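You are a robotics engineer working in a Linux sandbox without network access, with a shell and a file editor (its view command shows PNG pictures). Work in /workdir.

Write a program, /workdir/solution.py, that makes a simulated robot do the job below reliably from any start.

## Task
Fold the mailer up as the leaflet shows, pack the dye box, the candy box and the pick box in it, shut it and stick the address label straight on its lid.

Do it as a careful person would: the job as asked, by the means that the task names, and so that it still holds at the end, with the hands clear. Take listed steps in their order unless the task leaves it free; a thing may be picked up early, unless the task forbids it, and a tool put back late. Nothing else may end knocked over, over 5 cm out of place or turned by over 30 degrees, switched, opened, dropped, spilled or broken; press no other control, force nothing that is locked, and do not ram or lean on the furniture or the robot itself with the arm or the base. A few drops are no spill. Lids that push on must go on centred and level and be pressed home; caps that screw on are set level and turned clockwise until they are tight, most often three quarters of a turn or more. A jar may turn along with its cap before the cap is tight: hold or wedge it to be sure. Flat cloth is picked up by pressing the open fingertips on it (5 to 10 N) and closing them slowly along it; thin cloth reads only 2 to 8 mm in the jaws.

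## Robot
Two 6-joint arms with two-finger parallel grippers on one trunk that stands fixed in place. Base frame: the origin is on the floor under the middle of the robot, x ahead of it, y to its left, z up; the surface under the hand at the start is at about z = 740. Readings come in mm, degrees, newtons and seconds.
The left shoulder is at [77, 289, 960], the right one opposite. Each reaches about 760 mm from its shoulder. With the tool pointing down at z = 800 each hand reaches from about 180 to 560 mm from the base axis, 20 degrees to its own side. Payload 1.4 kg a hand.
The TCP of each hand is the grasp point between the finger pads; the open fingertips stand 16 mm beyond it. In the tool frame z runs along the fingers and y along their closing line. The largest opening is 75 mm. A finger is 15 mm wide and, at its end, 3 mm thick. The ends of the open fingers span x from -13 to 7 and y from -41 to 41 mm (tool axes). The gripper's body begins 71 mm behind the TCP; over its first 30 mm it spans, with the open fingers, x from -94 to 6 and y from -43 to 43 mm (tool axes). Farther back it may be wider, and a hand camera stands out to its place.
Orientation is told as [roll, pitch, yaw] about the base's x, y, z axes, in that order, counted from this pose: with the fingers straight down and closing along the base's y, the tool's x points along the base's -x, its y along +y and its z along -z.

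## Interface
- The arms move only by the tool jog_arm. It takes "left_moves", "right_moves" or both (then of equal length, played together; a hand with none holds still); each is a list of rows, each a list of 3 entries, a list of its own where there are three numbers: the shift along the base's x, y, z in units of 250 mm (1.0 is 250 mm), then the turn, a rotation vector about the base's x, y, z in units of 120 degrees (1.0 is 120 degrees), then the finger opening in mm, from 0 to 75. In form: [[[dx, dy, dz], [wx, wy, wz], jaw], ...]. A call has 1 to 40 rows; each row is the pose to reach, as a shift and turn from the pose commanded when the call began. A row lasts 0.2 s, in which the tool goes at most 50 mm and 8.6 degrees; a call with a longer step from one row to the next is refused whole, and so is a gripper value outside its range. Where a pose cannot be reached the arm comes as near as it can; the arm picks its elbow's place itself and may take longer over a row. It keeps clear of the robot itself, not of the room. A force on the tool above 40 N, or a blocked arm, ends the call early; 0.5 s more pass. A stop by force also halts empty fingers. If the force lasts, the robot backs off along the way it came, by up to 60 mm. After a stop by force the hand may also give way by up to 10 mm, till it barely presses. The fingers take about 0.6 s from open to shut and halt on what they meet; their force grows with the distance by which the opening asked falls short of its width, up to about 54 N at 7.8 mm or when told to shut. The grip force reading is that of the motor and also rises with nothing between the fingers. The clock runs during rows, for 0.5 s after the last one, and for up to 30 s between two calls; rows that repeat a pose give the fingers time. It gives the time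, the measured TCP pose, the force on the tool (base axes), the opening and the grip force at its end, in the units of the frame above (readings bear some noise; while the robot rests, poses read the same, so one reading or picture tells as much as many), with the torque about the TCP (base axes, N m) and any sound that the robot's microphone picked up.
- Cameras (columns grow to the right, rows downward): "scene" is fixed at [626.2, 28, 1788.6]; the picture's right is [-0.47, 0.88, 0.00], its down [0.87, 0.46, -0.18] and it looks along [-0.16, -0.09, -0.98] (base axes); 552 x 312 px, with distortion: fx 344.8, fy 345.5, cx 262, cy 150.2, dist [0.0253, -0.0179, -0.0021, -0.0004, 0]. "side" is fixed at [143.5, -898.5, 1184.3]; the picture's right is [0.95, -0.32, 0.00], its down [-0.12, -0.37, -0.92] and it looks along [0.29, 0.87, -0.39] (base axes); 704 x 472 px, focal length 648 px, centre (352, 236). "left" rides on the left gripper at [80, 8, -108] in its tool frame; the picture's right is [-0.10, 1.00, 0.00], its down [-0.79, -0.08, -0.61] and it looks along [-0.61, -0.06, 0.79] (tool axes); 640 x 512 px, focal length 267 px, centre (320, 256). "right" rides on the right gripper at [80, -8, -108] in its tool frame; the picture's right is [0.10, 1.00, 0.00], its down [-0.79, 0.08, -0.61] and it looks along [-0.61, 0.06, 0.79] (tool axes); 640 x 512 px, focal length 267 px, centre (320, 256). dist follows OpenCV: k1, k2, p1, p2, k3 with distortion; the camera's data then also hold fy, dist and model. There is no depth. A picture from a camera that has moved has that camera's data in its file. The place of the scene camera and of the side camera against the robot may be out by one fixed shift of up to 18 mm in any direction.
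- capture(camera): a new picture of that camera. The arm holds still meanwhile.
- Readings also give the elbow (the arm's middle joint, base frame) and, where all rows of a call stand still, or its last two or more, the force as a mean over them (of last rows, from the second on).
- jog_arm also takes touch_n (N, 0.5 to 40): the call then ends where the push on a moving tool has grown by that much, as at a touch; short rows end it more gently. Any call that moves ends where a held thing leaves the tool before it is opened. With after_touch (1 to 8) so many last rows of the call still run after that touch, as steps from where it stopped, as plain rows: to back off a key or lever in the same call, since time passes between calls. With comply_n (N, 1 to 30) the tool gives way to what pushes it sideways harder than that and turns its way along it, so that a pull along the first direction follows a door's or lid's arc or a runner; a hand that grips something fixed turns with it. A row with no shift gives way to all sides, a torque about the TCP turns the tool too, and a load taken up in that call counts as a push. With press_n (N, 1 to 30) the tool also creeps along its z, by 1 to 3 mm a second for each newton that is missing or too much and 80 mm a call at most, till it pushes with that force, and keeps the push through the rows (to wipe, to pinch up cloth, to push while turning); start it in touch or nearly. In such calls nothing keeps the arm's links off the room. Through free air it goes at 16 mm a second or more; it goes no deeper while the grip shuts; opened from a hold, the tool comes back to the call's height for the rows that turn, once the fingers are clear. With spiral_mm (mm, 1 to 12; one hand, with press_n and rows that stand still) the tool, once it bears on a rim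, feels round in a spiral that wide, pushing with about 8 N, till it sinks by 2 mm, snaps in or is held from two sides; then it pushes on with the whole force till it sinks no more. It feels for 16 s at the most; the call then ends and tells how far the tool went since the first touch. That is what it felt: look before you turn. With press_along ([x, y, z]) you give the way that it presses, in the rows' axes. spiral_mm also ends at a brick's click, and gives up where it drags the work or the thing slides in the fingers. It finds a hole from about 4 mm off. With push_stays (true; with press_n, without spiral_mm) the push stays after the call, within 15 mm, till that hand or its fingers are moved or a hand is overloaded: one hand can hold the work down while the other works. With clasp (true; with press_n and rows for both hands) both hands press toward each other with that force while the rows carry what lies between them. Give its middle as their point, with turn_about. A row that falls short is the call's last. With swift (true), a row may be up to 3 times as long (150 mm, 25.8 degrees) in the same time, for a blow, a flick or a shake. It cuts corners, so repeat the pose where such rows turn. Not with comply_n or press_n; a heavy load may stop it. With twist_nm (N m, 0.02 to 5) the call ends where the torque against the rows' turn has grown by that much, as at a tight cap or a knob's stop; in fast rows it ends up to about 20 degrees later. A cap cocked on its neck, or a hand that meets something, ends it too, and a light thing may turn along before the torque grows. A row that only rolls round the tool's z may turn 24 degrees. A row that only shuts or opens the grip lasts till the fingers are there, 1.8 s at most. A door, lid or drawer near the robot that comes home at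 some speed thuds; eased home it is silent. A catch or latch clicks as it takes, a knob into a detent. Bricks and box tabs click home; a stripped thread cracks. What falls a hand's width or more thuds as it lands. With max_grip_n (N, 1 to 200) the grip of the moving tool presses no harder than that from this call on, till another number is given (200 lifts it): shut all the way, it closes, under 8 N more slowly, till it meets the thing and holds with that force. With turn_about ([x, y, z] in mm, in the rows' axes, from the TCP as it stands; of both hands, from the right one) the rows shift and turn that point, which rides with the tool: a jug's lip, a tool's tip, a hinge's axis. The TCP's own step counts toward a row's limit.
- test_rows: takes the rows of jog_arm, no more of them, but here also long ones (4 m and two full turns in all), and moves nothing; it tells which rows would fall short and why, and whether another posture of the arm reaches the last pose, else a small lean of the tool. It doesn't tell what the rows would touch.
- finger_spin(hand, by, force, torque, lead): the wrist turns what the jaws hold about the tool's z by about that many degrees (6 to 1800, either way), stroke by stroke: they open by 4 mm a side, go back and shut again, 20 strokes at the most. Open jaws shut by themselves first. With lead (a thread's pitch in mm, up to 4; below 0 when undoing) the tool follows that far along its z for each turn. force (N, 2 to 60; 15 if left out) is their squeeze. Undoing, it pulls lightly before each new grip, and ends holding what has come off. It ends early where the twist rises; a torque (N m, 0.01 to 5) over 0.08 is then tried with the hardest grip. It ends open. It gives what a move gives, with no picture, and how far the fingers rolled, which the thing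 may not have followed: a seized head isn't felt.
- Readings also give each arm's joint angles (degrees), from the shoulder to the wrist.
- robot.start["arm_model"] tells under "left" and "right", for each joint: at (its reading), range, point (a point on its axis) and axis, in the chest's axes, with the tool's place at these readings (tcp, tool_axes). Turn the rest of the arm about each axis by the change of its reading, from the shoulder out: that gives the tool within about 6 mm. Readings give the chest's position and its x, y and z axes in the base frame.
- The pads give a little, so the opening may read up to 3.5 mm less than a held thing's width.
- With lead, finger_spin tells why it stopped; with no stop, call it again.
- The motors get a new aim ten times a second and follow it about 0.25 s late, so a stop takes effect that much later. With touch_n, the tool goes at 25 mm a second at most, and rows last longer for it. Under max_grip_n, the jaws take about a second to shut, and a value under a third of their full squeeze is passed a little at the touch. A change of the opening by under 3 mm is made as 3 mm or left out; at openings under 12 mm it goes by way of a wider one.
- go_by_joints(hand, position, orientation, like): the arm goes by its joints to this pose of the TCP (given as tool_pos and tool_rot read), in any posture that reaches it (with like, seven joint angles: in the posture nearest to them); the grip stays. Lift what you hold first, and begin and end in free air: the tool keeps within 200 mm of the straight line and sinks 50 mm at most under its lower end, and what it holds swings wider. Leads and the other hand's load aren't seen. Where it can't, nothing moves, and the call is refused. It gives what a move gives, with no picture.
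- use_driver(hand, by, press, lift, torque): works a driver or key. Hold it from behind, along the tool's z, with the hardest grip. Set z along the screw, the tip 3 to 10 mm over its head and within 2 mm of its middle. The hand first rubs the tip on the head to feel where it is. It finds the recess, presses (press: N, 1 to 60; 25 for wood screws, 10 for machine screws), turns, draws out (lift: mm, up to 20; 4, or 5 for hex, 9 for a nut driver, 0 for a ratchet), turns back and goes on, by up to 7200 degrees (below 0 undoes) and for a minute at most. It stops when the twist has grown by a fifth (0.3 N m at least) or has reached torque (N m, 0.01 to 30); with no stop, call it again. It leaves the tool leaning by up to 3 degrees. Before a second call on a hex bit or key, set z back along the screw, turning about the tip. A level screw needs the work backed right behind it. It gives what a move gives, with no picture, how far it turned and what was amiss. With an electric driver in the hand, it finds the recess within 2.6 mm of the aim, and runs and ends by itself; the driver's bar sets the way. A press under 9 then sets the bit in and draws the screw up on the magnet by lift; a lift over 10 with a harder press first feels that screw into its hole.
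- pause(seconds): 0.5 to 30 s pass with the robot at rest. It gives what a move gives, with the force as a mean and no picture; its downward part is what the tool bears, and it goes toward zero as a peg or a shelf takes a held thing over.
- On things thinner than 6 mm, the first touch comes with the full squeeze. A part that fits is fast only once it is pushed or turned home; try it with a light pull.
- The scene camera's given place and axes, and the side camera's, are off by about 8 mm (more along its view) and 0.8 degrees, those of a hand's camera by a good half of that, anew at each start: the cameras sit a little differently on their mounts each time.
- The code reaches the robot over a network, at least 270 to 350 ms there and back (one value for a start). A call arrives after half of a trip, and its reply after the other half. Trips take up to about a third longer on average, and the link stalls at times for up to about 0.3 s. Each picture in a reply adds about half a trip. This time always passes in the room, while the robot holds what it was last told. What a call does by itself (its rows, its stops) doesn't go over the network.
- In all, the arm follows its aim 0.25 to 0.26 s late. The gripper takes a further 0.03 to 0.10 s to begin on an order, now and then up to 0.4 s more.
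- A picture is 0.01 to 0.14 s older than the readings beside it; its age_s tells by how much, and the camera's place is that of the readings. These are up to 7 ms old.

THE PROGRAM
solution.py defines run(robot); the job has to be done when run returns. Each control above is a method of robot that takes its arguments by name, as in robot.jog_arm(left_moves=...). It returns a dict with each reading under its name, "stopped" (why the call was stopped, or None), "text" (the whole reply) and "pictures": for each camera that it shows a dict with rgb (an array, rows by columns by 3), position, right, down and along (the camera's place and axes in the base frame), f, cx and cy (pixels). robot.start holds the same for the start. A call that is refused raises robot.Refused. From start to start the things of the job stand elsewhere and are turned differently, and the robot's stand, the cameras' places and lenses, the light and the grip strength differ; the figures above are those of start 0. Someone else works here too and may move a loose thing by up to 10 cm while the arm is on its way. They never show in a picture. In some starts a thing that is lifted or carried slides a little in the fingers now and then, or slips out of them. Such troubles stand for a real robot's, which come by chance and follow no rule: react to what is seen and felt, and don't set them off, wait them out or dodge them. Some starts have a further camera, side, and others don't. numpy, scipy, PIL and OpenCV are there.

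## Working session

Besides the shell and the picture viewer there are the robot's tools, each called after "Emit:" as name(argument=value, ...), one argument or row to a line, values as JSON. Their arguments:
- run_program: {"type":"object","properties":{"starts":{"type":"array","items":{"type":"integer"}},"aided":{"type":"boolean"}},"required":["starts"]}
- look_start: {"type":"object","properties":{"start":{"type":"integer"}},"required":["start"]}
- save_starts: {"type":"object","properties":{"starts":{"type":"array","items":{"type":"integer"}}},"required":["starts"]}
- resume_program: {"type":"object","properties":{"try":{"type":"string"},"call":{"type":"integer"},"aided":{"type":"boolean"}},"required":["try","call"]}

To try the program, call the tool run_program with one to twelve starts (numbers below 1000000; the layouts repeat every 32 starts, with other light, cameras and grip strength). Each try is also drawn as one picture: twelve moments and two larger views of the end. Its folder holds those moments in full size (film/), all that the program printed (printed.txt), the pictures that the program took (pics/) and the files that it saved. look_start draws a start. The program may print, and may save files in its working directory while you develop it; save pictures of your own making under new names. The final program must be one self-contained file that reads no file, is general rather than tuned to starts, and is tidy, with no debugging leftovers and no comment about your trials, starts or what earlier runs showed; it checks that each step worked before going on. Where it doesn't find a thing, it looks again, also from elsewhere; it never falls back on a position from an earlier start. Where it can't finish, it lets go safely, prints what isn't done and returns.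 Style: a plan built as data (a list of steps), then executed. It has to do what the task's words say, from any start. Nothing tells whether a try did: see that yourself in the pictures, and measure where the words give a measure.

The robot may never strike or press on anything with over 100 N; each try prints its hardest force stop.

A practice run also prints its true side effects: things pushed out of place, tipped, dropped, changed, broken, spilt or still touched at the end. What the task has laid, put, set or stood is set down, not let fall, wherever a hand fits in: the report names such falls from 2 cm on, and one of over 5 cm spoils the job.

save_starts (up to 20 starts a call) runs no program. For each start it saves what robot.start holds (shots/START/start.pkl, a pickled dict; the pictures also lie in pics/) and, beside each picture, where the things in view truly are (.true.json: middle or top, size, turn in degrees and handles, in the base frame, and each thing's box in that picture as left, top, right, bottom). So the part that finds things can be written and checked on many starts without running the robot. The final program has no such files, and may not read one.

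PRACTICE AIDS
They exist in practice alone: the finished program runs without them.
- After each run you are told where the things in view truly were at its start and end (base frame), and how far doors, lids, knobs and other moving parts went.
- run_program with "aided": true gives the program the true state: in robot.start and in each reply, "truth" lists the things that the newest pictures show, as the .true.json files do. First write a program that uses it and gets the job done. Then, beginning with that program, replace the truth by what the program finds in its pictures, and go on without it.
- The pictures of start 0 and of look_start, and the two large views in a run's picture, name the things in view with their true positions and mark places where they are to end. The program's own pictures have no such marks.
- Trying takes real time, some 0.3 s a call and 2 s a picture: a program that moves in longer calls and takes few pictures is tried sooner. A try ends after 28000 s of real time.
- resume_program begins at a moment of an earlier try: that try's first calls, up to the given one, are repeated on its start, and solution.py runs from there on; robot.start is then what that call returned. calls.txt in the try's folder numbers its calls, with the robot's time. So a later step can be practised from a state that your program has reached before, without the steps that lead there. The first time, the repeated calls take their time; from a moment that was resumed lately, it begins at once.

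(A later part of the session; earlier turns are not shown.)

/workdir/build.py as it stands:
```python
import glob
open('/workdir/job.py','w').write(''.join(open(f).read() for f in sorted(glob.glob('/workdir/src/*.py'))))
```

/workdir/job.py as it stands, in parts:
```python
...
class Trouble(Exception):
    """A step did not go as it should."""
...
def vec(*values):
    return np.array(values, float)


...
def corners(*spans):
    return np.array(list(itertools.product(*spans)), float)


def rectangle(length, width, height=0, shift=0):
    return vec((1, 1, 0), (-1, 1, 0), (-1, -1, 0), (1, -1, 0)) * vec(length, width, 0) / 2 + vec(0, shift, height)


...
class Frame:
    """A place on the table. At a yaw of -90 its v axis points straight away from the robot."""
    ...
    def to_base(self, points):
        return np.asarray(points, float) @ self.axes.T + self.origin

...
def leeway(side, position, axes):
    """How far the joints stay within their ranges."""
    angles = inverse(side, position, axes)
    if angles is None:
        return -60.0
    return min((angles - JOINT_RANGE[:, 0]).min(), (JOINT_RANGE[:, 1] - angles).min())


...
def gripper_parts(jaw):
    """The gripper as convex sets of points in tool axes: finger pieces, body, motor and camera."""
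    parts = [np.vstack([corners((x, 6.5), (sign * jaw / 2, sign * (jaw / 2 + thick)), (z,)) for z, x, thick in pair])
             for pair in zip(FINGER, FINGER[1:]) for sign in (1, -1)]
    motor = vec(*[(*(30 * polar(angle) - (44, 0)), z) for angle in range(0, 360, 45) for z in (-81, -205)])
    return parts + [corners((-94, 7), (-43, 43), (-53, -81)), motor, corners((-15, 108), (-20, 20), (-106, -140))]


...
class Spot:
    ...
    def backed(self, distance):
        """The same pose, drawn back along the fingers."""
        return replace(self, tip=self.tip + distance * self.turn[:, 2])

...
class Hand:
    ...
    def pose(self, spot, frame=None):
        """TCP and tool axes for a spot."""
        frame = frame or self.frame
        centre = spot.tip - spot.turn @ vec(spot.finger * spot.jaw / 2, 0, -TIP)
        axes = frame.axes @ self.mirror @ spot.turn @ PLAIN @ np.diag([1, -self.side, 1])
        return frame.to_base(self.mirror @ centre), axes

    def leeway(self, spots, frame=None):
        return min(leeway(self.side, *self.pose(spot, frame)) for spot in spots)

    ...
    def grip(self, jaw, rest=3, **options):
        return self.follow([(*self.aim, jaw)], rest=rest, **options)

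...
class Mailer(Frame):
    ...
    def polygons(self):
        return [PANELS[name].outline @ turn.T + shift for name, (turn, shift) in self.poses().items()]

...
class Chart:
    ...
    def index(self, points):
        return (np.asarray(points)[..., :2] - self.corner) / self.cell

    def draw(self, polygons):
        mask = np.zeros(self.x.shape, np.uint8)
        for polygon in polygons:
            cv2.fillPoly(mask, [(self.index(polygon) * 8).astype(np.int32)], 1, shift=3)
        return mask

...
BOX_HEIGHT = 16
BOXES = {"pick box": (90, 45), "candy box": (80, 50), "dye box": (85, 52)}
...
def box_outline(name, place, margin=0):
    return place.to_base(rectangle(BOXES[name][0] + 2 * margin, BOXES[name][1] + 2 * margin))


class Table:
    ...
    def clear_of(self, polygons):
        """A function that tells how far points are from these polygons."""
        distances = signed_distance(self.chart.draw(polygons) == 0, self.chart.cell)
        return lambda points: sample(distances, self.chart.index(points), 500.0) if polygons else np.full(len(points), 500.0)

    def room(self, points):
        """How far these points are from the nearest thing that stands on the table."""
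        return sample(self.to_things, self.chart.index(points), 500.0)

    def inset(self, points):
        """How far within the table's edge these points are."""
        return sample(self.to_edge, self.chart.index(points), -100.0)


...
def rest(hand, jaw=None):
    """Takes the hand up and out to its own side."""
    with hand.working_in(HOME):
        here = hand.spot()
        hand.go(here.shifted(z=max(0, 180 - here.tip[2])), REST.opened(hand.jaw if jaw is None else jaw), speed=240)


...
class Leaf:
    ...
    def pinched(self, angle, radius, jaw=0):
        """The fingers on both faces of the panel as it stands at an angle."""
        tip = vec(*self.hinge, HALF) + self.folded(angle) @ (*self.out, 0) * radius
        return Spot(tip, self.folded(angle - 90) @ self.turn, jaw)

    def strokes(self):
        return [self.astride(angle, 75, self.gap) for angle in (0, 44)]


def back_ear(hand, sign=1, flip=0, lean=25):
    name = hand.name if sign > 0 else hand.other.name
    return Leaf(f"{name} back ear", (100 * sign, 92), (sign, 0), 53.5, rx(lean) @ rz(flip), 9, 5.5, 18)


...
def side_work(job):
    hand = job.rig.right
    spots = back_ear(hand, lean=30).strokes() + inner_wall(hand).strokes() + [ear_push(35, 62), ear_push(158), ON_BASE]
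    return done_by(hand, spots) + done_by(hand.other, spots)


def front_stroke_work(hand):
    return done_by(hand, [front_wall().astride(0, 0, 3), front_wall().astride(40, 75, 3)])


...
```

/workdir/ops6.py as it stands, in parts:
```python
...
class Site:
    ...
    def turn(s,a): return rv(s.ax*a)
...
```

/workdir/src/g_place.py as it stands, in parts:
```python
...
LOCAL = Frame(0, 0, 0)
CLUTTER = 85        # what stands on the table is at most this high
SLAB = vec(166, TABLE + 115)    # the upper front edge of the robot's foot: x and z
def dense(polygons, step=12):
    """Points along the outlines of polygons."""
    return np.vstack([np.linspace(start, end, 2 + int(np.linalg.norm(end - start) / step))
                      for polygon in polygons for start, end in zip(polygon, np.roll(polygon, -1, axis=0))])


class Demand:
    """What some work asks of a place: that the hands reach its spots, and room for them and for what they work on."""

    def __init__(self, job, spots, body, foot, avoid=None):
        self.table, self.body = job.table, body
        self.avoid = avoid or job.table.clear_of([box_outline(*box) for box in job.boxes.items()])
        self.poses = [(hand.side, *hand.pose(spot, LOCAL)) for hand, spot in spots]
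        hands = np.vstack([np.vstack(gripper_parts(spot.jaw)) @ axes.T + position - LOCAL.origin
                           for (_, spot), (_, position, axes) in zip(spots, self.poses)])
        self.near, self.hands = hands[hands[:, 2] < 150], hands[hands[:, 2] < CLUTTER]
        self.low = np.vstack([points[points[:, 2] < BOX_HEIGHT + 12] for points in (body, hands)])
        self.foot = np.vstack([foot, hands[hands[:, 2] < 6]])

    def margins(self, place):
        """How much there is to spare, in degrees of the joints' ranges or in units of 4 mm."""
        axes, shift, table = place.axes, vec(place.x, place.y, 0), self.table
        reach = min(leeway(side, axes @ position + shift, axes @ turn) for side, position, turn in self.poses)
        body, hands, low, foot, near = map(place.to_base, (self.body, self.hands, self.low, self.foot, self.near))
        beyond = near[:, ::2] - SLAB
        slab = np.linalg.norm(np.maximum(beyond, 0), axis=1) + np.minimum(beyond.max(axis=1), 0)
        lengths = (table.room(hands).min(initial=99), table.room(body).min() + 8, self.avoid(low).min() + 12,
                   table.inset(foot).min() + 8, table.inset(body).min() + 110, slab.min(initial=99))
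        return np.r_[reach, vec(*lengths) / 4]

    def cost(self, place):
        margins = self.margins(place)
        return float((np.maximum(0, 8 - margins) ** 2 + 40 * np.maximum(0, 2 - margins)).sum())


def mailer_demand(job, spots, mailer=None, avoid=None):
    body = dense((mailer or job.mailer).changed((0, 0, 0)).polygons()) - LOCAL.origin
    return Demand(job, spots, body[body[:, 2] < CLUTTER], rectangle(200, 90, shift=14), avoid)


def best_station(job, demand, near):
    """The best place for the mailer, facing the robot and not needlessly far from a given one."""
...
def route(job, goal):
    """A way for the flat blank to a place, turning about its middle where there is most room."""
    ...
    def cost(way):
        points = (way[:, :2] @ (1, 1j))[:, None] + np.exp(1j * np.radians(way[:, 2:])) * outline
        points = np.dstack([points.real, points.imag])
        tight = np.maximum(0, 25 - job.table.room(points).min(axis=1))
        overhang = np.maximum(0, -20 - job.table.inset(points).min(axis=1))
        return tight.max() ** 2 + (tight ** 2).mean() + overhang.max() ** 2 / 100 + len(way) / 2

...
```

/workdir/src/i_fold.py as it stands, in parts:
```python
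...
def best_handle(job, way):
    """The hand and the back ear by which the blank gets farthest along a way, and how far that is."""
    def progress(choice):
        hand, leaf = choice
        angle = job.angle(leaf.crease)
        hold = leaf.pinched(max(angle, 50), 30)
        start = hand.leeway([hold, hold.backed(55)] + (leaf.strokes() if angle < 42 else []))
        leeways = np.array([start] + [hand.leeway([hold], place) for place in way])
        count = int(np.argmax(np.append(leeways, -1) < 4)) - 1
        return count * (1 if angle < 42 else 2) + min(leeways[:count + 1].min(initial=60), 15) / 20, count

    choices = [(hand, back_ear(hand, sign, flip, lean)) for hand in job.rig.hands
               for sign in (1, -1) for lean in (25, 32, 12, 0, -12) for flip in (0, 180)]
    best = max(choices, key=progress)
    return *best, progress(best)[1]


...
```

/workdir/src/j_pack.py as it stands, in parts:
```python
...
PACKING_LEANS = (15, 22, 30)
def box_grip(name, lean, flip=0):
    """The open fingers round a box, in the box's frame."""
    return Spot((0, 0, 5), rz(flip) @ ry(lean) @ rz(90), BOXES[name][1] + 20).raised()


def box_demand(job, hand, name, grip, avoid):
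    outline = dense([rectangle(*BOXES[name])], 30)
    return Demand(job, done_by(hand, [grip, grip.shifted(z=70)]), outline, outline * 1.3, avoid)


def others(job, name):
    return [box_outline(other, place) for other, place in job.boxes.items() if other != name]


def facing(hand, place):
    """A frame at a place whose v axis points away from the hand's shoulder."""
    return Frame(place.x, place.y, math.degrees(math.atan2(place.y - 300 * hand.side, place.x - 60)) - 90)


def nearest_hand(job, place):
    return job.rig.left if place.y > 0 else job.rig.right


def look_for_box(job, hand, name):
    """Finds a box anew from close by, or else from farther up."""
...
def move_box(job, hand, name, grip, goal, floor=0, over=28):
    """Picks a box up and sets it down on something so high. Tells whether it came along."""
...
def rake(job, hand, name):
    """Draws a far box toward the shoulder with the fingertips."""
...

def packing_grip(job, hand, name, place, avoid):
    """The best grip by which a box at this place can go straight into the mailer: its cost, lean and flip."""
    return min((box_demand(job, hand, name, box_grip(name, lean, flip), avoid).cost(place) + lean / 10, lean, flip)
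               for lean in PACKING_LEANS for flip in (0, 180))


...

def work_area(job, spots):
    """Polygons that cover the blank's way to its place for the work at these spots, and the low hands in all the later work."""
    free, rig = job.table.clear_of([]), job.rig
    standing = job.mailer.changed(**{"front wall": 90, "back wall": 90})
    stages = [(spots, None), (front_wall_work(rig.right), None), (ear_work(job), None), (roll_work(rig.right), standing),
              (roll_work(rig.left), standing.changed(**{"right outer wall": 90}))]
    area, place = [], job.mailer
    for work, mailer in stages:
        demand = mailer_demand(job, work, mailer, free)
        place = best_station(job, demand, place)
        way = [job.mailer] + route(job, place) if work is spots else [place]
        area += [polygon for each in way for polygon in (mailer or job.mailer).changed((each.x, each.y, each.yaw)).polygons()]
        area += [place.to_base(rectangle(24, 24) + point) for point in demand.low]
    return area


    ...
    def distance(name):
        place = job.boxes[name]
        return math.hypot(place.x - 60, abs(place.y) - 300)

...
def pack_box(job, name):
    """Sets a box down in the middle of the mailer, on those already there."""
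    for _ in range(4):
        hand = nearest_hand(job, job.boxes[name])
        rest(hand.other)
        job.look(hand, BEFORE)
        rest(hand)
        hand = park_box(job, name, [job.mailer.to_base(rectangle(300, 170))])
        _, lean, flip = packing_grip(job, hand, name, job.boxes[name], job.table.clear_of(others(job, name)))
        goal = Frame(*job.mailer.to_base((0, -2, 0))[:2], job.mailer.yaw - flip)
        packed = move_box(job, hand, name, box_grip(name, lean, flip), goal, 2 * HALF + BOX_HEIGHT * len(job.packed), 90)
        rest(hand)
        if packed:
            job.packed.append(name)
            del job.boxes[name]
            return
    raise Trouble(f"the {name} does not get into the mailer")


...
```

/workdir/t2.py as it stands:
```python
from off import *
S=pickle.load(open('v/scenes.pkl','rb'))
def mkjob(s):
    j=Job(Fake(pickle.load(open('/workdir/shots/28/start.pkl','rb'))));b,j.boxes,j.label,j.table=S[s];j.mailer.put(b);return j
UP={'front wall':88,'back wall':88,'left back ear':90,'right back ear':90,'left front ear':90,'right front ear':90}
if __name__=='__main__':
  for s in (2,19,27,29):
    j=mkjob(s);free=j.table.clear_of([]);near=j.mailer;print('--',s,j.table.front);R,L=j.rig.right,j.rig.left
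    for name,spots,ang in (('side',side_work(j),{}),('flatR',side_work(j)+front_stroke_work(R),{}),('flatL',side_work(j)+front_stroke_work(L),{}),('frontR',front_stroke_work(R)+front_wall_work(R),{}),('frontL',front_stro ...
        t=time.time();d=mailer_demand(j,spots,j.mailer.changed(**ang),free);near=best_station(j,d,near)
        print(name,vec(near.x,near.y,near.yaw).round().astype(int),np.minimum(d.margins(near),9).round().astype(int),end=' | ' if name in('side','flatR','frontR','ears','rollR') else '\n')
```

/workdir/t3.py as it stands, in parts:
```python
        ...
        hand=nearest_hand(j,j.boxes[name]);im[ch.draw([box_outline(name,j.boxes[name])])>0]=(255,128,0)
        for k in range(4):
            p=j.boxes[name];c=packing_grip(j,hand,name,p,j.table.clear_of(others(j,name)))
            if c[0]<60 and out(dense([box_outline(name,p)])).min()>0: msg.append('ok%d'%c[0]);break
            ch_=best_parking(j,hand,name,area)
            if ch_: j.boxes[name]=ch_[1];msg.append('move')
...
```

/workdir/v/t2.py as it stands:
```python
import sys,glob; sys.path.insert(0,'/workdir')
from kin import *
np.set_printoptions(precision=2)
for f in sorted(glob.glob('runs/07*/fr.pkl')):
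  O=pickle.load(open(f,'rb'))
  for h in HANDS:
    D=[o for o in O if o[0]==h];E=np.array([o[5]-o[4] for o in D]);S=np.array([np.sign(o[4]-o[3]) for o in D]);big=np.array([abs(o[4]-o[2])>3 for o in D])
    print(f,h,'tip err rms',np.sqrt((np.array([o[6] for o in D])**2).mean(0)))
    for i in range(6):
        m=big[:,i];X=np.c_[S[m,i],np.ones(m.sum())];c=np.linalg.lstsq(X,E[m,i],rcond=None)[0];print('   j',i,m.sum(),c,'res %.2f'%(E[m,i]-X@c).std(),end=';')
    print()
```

View /workdir/v/a.png

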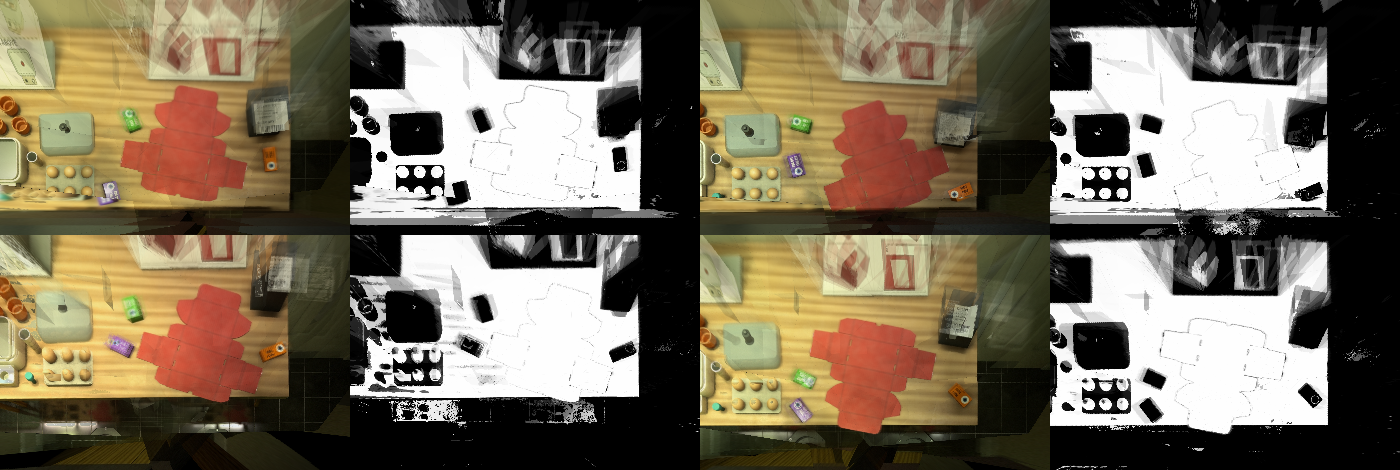

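```bash
cd /workdir; sed -i 's/            ch_=best_parking(j,hand,name,area)/            try: ch_=best_parking(j,hand,name,area)\n            except Trouble: msg.append("NO");break/; s/for k in range(4):/for k in range(2):/' t3.py; python3 t3.py | cut -c1-150
```

```text
0 ['move', 'move', 'move', 'ok1', 'move', 'move'] [402. -52. -90.] 8.0 left right back ear 17 41 5s
1 ['ok15', 'move', 'move', 'move', 'move'] [374.  15. -90.] 8.0 left left back ear -1 38 4s
2 ['move', 'move', 'ok5', 'move', 'ok54'] [335. -45. -90.] 8.0 left left back ear 5 5 5s
14 ['move', 'move', 'move', 'ok2', 'rake', 'move'] [ 369.  -90. -100.] 8.0 left left back ear -1 27 5s
15 ['ok12', 'move', 'ok10', 'rake', 'move'] [430. -45. -99.] 6.0 right right back ear 9 9 4s
19 ['move', 'ok1', 'move', 'move', 'move', 'ok1'] [338.  11. -87.] 8.0 right right back ear 20 20 4s
27 ['move', 'ok1', 'move', 'ok6', 'move', 'move'] [322. -64. -90.] 4.0 right right back ear 8 8 4s
29 ['move', 'ok2', 'move', 'ok1', 'NO'] [328.  90. -92.] 5.0 left left back ear 11 11 3s
```

View /workdir/v/a.png

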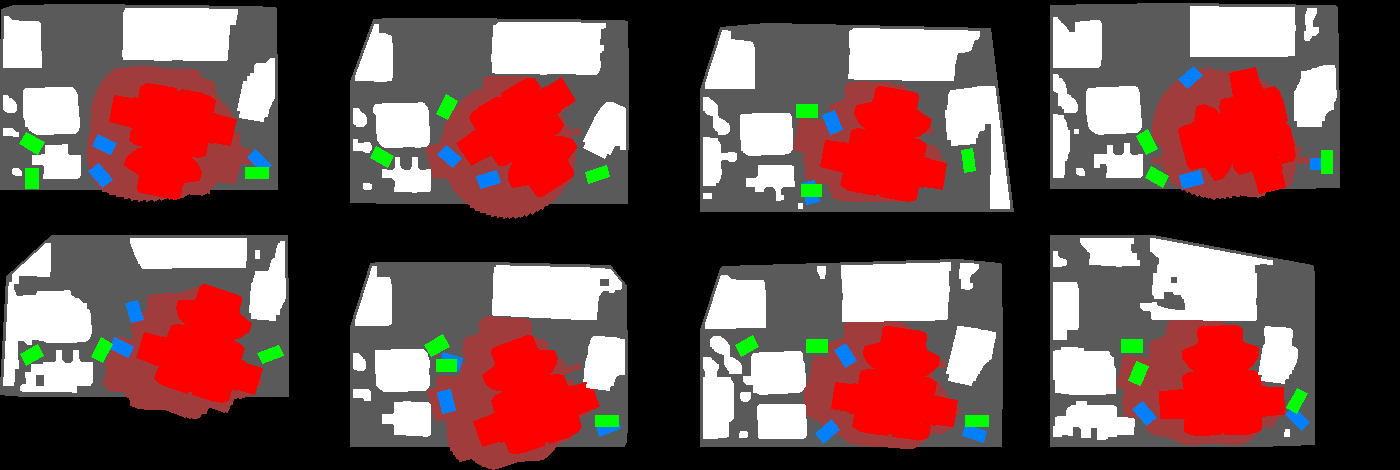

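```bash
cd /workdir; cat > t4.py <<'E'
from t2 import *
for s in (0,1,14):
    j=mkjob(s);print('layout',s,j.mailer.yaw)
    for hand in j.rig.hands:
        for sign in (1,-1):
            for flip in (0,180):
                r=[]
                for lean in (-35,-25,-12,0,12,25,35):
                    leaf=back_ear(hand,sign,flip,lean);h=leaf.pinched(50,30)
                    r.append('%3d/%3d/%3d'%(hand.leeway(leaf.strokes()[:1]),hand.leeway(leaf.strokes()[1:]),hand.leeway([h,h.backed(55)])))
                if any(int(x.split('/')[0])>0 for x in r): print(hand.name[0],sign,flip,' | '.join(r))
E
python3 t4.py
```

```text
layout 0 78.86130700622654
l 1 180  42/ 59/-60 |  23/ 68/-60 | -60/ 58/-60 | -60/ 38/-60 | -60/-60/-60 | -60/-60/-60 | -60/-60/-60
l -1 180  55/ 35/ 40 |  67/ 38/ 50 |  55/ 11/ 48 |  33/-60/ 31 |   4/-60/-60 | -60/-60/-60 | -60/-60/-60
r 1 0   4/ 10/-60 |   4/  8/-60 |   1/  4/-60 | -60/ -1/-60 | -60/ -9/-60 | -60/-23/-60 | -60/-36/-60
r 1 180  32/ 52/-60 |  15/ 55/-60 | -60/ 59/-60 | -60/ 57/-60 | -60/ 42/-60 | -60/-60/-60 | -60/-60/-60
r -1 180  42/ 34/ 14 |  51/ 20/ 25 |  63/  3/ 42 |  47/-19/ 48 |  31/-60/ 39 |  10/-60/ 12 | -12/-60/-16
layout 1 122.05997399457215
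l -1 0  31/-20/ 31 |  27/-60/ 26 |  21/-60/ 21 |  16/-60/ 13 |  10/-60/  3 |   3/-60/-11 |  -3/-60/-26
l -1 180  37/-60/ 22 |  41/-60/ 21 |  46/-60/ 26 |  47/-60/ 34 |  39/-60/ 46 |  28/-60/ 42 |  17/-60/ 36
r 1 180  61/ 52/ 37 |  74/ 48/ 35 |  51/ 44/  0 |  28/ 35/-60 | -60/-60/-60 | -60/-60/-60 | -60/-60/-60
r -1 180  61/ 52/ 37 |  74/ 48/ 35 |  51/ 44/  0 |  28/ 35/-60 | -60/-60/-60 | -60/-60/-60 | -60/-60/-60
layout 14 13.943073823298048
l 1 180  73/ 35/ 53 |  63/  8/ 53 |  38/-60/ 49 | -60/-60/ 19 | -60/-60/-60 | -60/-60/-60 | -60/-60/-60
r -1 0  30/-29/ 37 |  40/-24/ 41 |  50/-18/ 32 |  54/-13/ 19 |  48/ -9/  9 |  42/ -5/  4 |  36/ -2/  5
r -1 180  -7/-27/-39 |   0/-21/-23 |   9/-13/ -3 |  16/ -8/  7 |  22/ -3/  5 |  30/  1/  9 |  35/  4/ 17
```

```bash
cd /workdir; python3 - <<'E'
p='src/g_place.py';s=open(p).read()
i=s.index('class Demand:');k=s.index('def mailer_demand(')
s=s[:i]+'''def clearance(beside, above):
    """The least distance from a block, of points that are so far beside it and above it; negative within it."""
    return (np.hypot(np.maximum(beside, 0), np.maximum(above, 0)) + np.minimum(np.maximum(beside, above), 0)).min()


class Demand:
    """What some work asks of a place: that the hands reach its spots, and room for them and for what they work on."""

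    def __init__(self, job, spots, body, foot, avoid=None):
        self.table, self.body = job.table, body
        self.avoid = avoid or job.table.clear_of([box_outline(*box) for box in job.boxes.items()])
        self.poses = [(hand.side, *hand.pose(spot, LOCAL)) for hand, spot in spots]
        hands = np.vstack([np.vstack(gripper_parts(spot.jaw)) @ axes.T + position - LOCAL.origin
                           for (_, spot), (_, position, axes) in zip(spots, self.poses)])
        self.hands = hands[hands[:, 2] < max(150, hands[:, 2].min() + 1)]
        self.low = np.vstack([points[points[:, 2] < BOX_HEIGHT + 20] for points in (body, hands)])
        self.foot = np.vstack([foot, hands[hands[:, 2] < 6]])

    def margins(self, place):
        """How much there is to spare, in degrees of the joints' ranges or in units of 4 mm."""
        axes, shift, table = place.axes, vec(place.x, place.y, 0), self.table
        reach = min(leeway(side, axes @ position + shift, axes @ turn) for side, position, turn in self.poses)
        body, hands, low, foot = map(place.to_base, (self.body, self.hands, self.low, self.foot))
        lengths = (clearance(table.room(hands), self.hands[:, 2] - CLUTTER), table.room(body).min() + 8,
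                   clearance(self.avoid(low), self.low[:, 2] - BOX_HEIGHT) + 8, table.inset(foot).min() + 8,
                   table.inset(body).min() + 110, clearance(*(hands[:, ::2] - SLAB).T))
        return np.r_[reach, vec(*lengths) / 4]

    def cost(self, place):
        margins = self.margins(place)
        return float((np.maximum(0, 8 - margins) ** 2 + 40 * np.maximum(0, 2 - margins)).sum())


'''+s[k:]
s=s.replace("CLUTTER = 85 ","CLUTTER = 75 ")
s=s.replace("return tight.max() ** 2 + (tight ** 2).mean() + overhang.max() ** 2 / 100 + len(way) / 2","return tight.max() ** 2 + (tight ** 2).sum() / 20 + overhang.max() ** 2 / 100 + 3 * len(way)")
s=s.replace("body[body[:, 2] < CLUTTER]","body[body[:, 2] < CLUTTER + 10]")
open(p,'w').write(s)
p='src/i_fold.py';s=open(p).read()
s=s.replace("for lean in (25, 32, 12, 0, -12) for flip in (0, 180)]","for lean in (25, -25, 12, -12, 0, 32, -32) for flip in (0, 180)]")
open(p,'w').write(s)
p='src/j_pack.py';s=open(p).read()
i=s.index('def packing_grip(');k=s.index('def work_area(')
s=s[:i]+'''def packing_demands(job, hand, name):
    """What each grip asks by which a box can go straight into the mailer."""
    near = job.table.clear_of(others(job, name))
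    return {(lean, flip): box_demand(job, hand, name, box_grip(name, lean, flip), near) for lean in PACKING_LEANS for flip in (0, 180)}


def best_parking(job, hand, name, area):
    """A grip on a box and a place for it outside an area, from where it can be packed; None if it is too far to take."""
    here, near, outside = job.boxes[name], job.table.clear_of(others(job, name)), job.table.clear_of(area)
    grips = [box_grip(name, lean, flip) for lean in range(-40, 41, 10) for flip in (0, 180)]
    takes = sorted(((demand.cost(here) + 20 * (1 - grip.turn[2, 2]), grip, demand) for grip in grips
                    for demand in [box_demand(job, hand, name, grip, near)] if demand.margins(here)[0] > 2), key=lambda take: take[0])
    if not takes:
        return None
    packing, outline, options = packing_demands(job, hand, name), dense([rectangle(*BOXES[name])], 30), []
    for x, y in corners(np.arange(job.table.front + 35, 700, 15), hand.side * np.arange(60, 520, 15)):
        crossing = job.table.room(np.linspace((here.x, here.y), (x, y), 12)).min()
        for place in [Frame(x, y, yaw) for yaw in range(0, 180, 30) if crossing > 25 and outside(vec((x, y))) > 15]:
            points = place.to_base(outline)
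            spare = min(outside(points).min() + 10, near(points).min() - 8, job.table.room(points).min(), job.table.inset(points).min())
            if spare > 5:
                cost = min(demand.cost(place) for (lean, _), demand in packing.items() if lean != PACKING_LEANS[1])
                options.append((cost + max(0, 30 - spare) ** 2 / 8 + max(0, 60 - crossing) ** 2 / 20 + place.distance(here) / 40, place))
    if not options:
        raise Trouble(f"there is no room for the {name}")
    options = sorted(options, key=lambda option: option[0])[:80]
    return min(((cost + taking + demand.cost(turned), grip, turned) for cost, place in options for taking, grip, demand in takes[:8]
                for turned in (place, Frame(place.x, place.y, place.yaw + 180))), key=lambda choice: choice[0])[1:]


def park_box(job, name, area):
    """Sees to it that a box lies outside an area and ready to be packed. Returns the hand that reaches it."""
    hand, outside, parked = nearest_hand(job, job.boxes[name]), job.table.clear_of(area), False
    rest(hand.other)
    for _ in range(8):
        look_for_box(job, hand, name)
        place = job.boxes[name]
        ready = max(demand.margins(place).min() for demand in packing_demands(job, hand, name).values()) > 1.5
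        if parked or ready and outside(dense([box_outline(name, place)])).min() > 0:
            return hand
        choice = best_parking(job, hand, name, area)
        if choice:
            parked = move_box(job, hand, name, *choice)
        else:
            rake(job, hand, name)
    raise Trouble(f"the {name} cannot be set aside")


'''+s[k:]
s=s.replace('''        _, lean, flip = packing_grip(job, hand, name, job.boxes[name], job.table.clear_of(others(job, name)))
''','''        demands = packing_demands(job, hand, name)
        lean, flip = min(demands, key=lambda grip: demands[grip].cost(job.boxes[name]) + grip[0] / 10)
''')
open(p,'w').write(s)
E
python3 build.py; cat > t3.py <<'E'
from t2 import *
ims=[]
for s in S:
    j=mkjob(s);j.boxes=dict(j.boxes);t=time.time()
    work=side_work(j)+front_stroke_work(j.rig.right);area=work_area(j,work);ch=j.table.chart
    im=np.zeros(ch.x.shape+(3,),np.uint8);im[j.table.to_edge>0]=90;im[ch.draw(area)>0]=(60,60,160);im[ch.draw(j.mailer.polygons())>0]=(0,0,255);im[j.table.taken]=255
    out=j.table.clear_of(area);msg=[]
    for name in sorted(j.boxes,key=lambda n:math.hypot(j.boxes[n].x-60,abs(j.boxes[n].y)-300)):
        hand=nearest_hand(j,j.boxes[name]);im[ch.draw([box_outline(name,j.boxes[name])])>0]=(255,128,0);parked=False
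        for k in range(3):
            p=j.boxes[name];c=max(d.margins(p).min() for d in packing_demands(j,hand,name).values())
            if parked or c>1.5 and out(dense([box_outline(name,p)])).min()>0: msg.append('ok%d'%c);break
            try: ch_=best_parking(j,hand,name,area)
            except Trouble: msg.append('NO');break
            if ch_:
                d=box_demand(j,hand,name,ch_[0],j.table.clear_of(others(j,name)));msg.append('mv%d/%d'%(d.margins(p).min(),d.margins(ch_[1]).min()));j.boxes[name]=ch_[1];parked=True
            else:
                f=facing(hand,p);pull=np.clip(math.hypot(f.x-60,f.y-300*hand.side)-450,50,130);j.boxes[name]=Frame(*f.to_base((0,-pull,0))[:2],p.yaw);msg.append('rake')
        im[ch.draw([box_outline(name,j.boxes[name])])>0]=(0,255,0)
    d=mailer_demand(j,work);goal=best_station(j,d,j.mailer);way=route(j,goal);h,l,c=best_handle(j,way)
    print(s,*msg,vec(goal.x,goal.y,goal.yaw).round(),d.margins(goal).min().round(),h.name,l.crease,c,len(way),'%.0fs'%(time.time()-t))
    ims.append(im.transpose(1,0,2)[::-1,::-1])
cv2.imwrite('v/a.png',np.vstack([np.hstack(ims[:4]),np.hstack(ims[4:])]))
E
python3 t3.py
```

```text
0 mv0/1 ok1 mv5/10 ok10 mv7/2 ok2 [402. -52. -90.] 8.0 right left back ear 9 35 5s
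1 ok4 mv11/7 ok7 mv3/-2 ok-3 [374.  15. -90.] 8.0 right right back ear 26 38 4s
2 mv-2/5 ok5 ok5 mv13/7 ok7 [332. -49. -90.] 8.0 left left back ear 5 5 3s
14 mv0/5 ok5 mv6/6 ok6 rake mv6/5 ok5 [372. -75. -90.] 8.0 left left back ear 13 23 3s
15 ok4 mv11/5 ok5 rake mv5/8 ok8 [430. -45. -99.] 6.0 right right back ear 9 9 3s
19 mv4/9 ok9 mv2/11 ok13 mv12/9 ok6 [338.  11. -87.] 8.0 right right back ear 20 20 4s
27 mv-1/9 ok9 mv2/6 ok7 mv16/3 ok3 [325. -71. -93.] 5.0 right right back ear 7 7 4s
29 mv4/5 ok5 mv1/8 ok8 mv2/11 ok11 [331.  90. -92.] 4.0 left left back ear 11 11 4s
```

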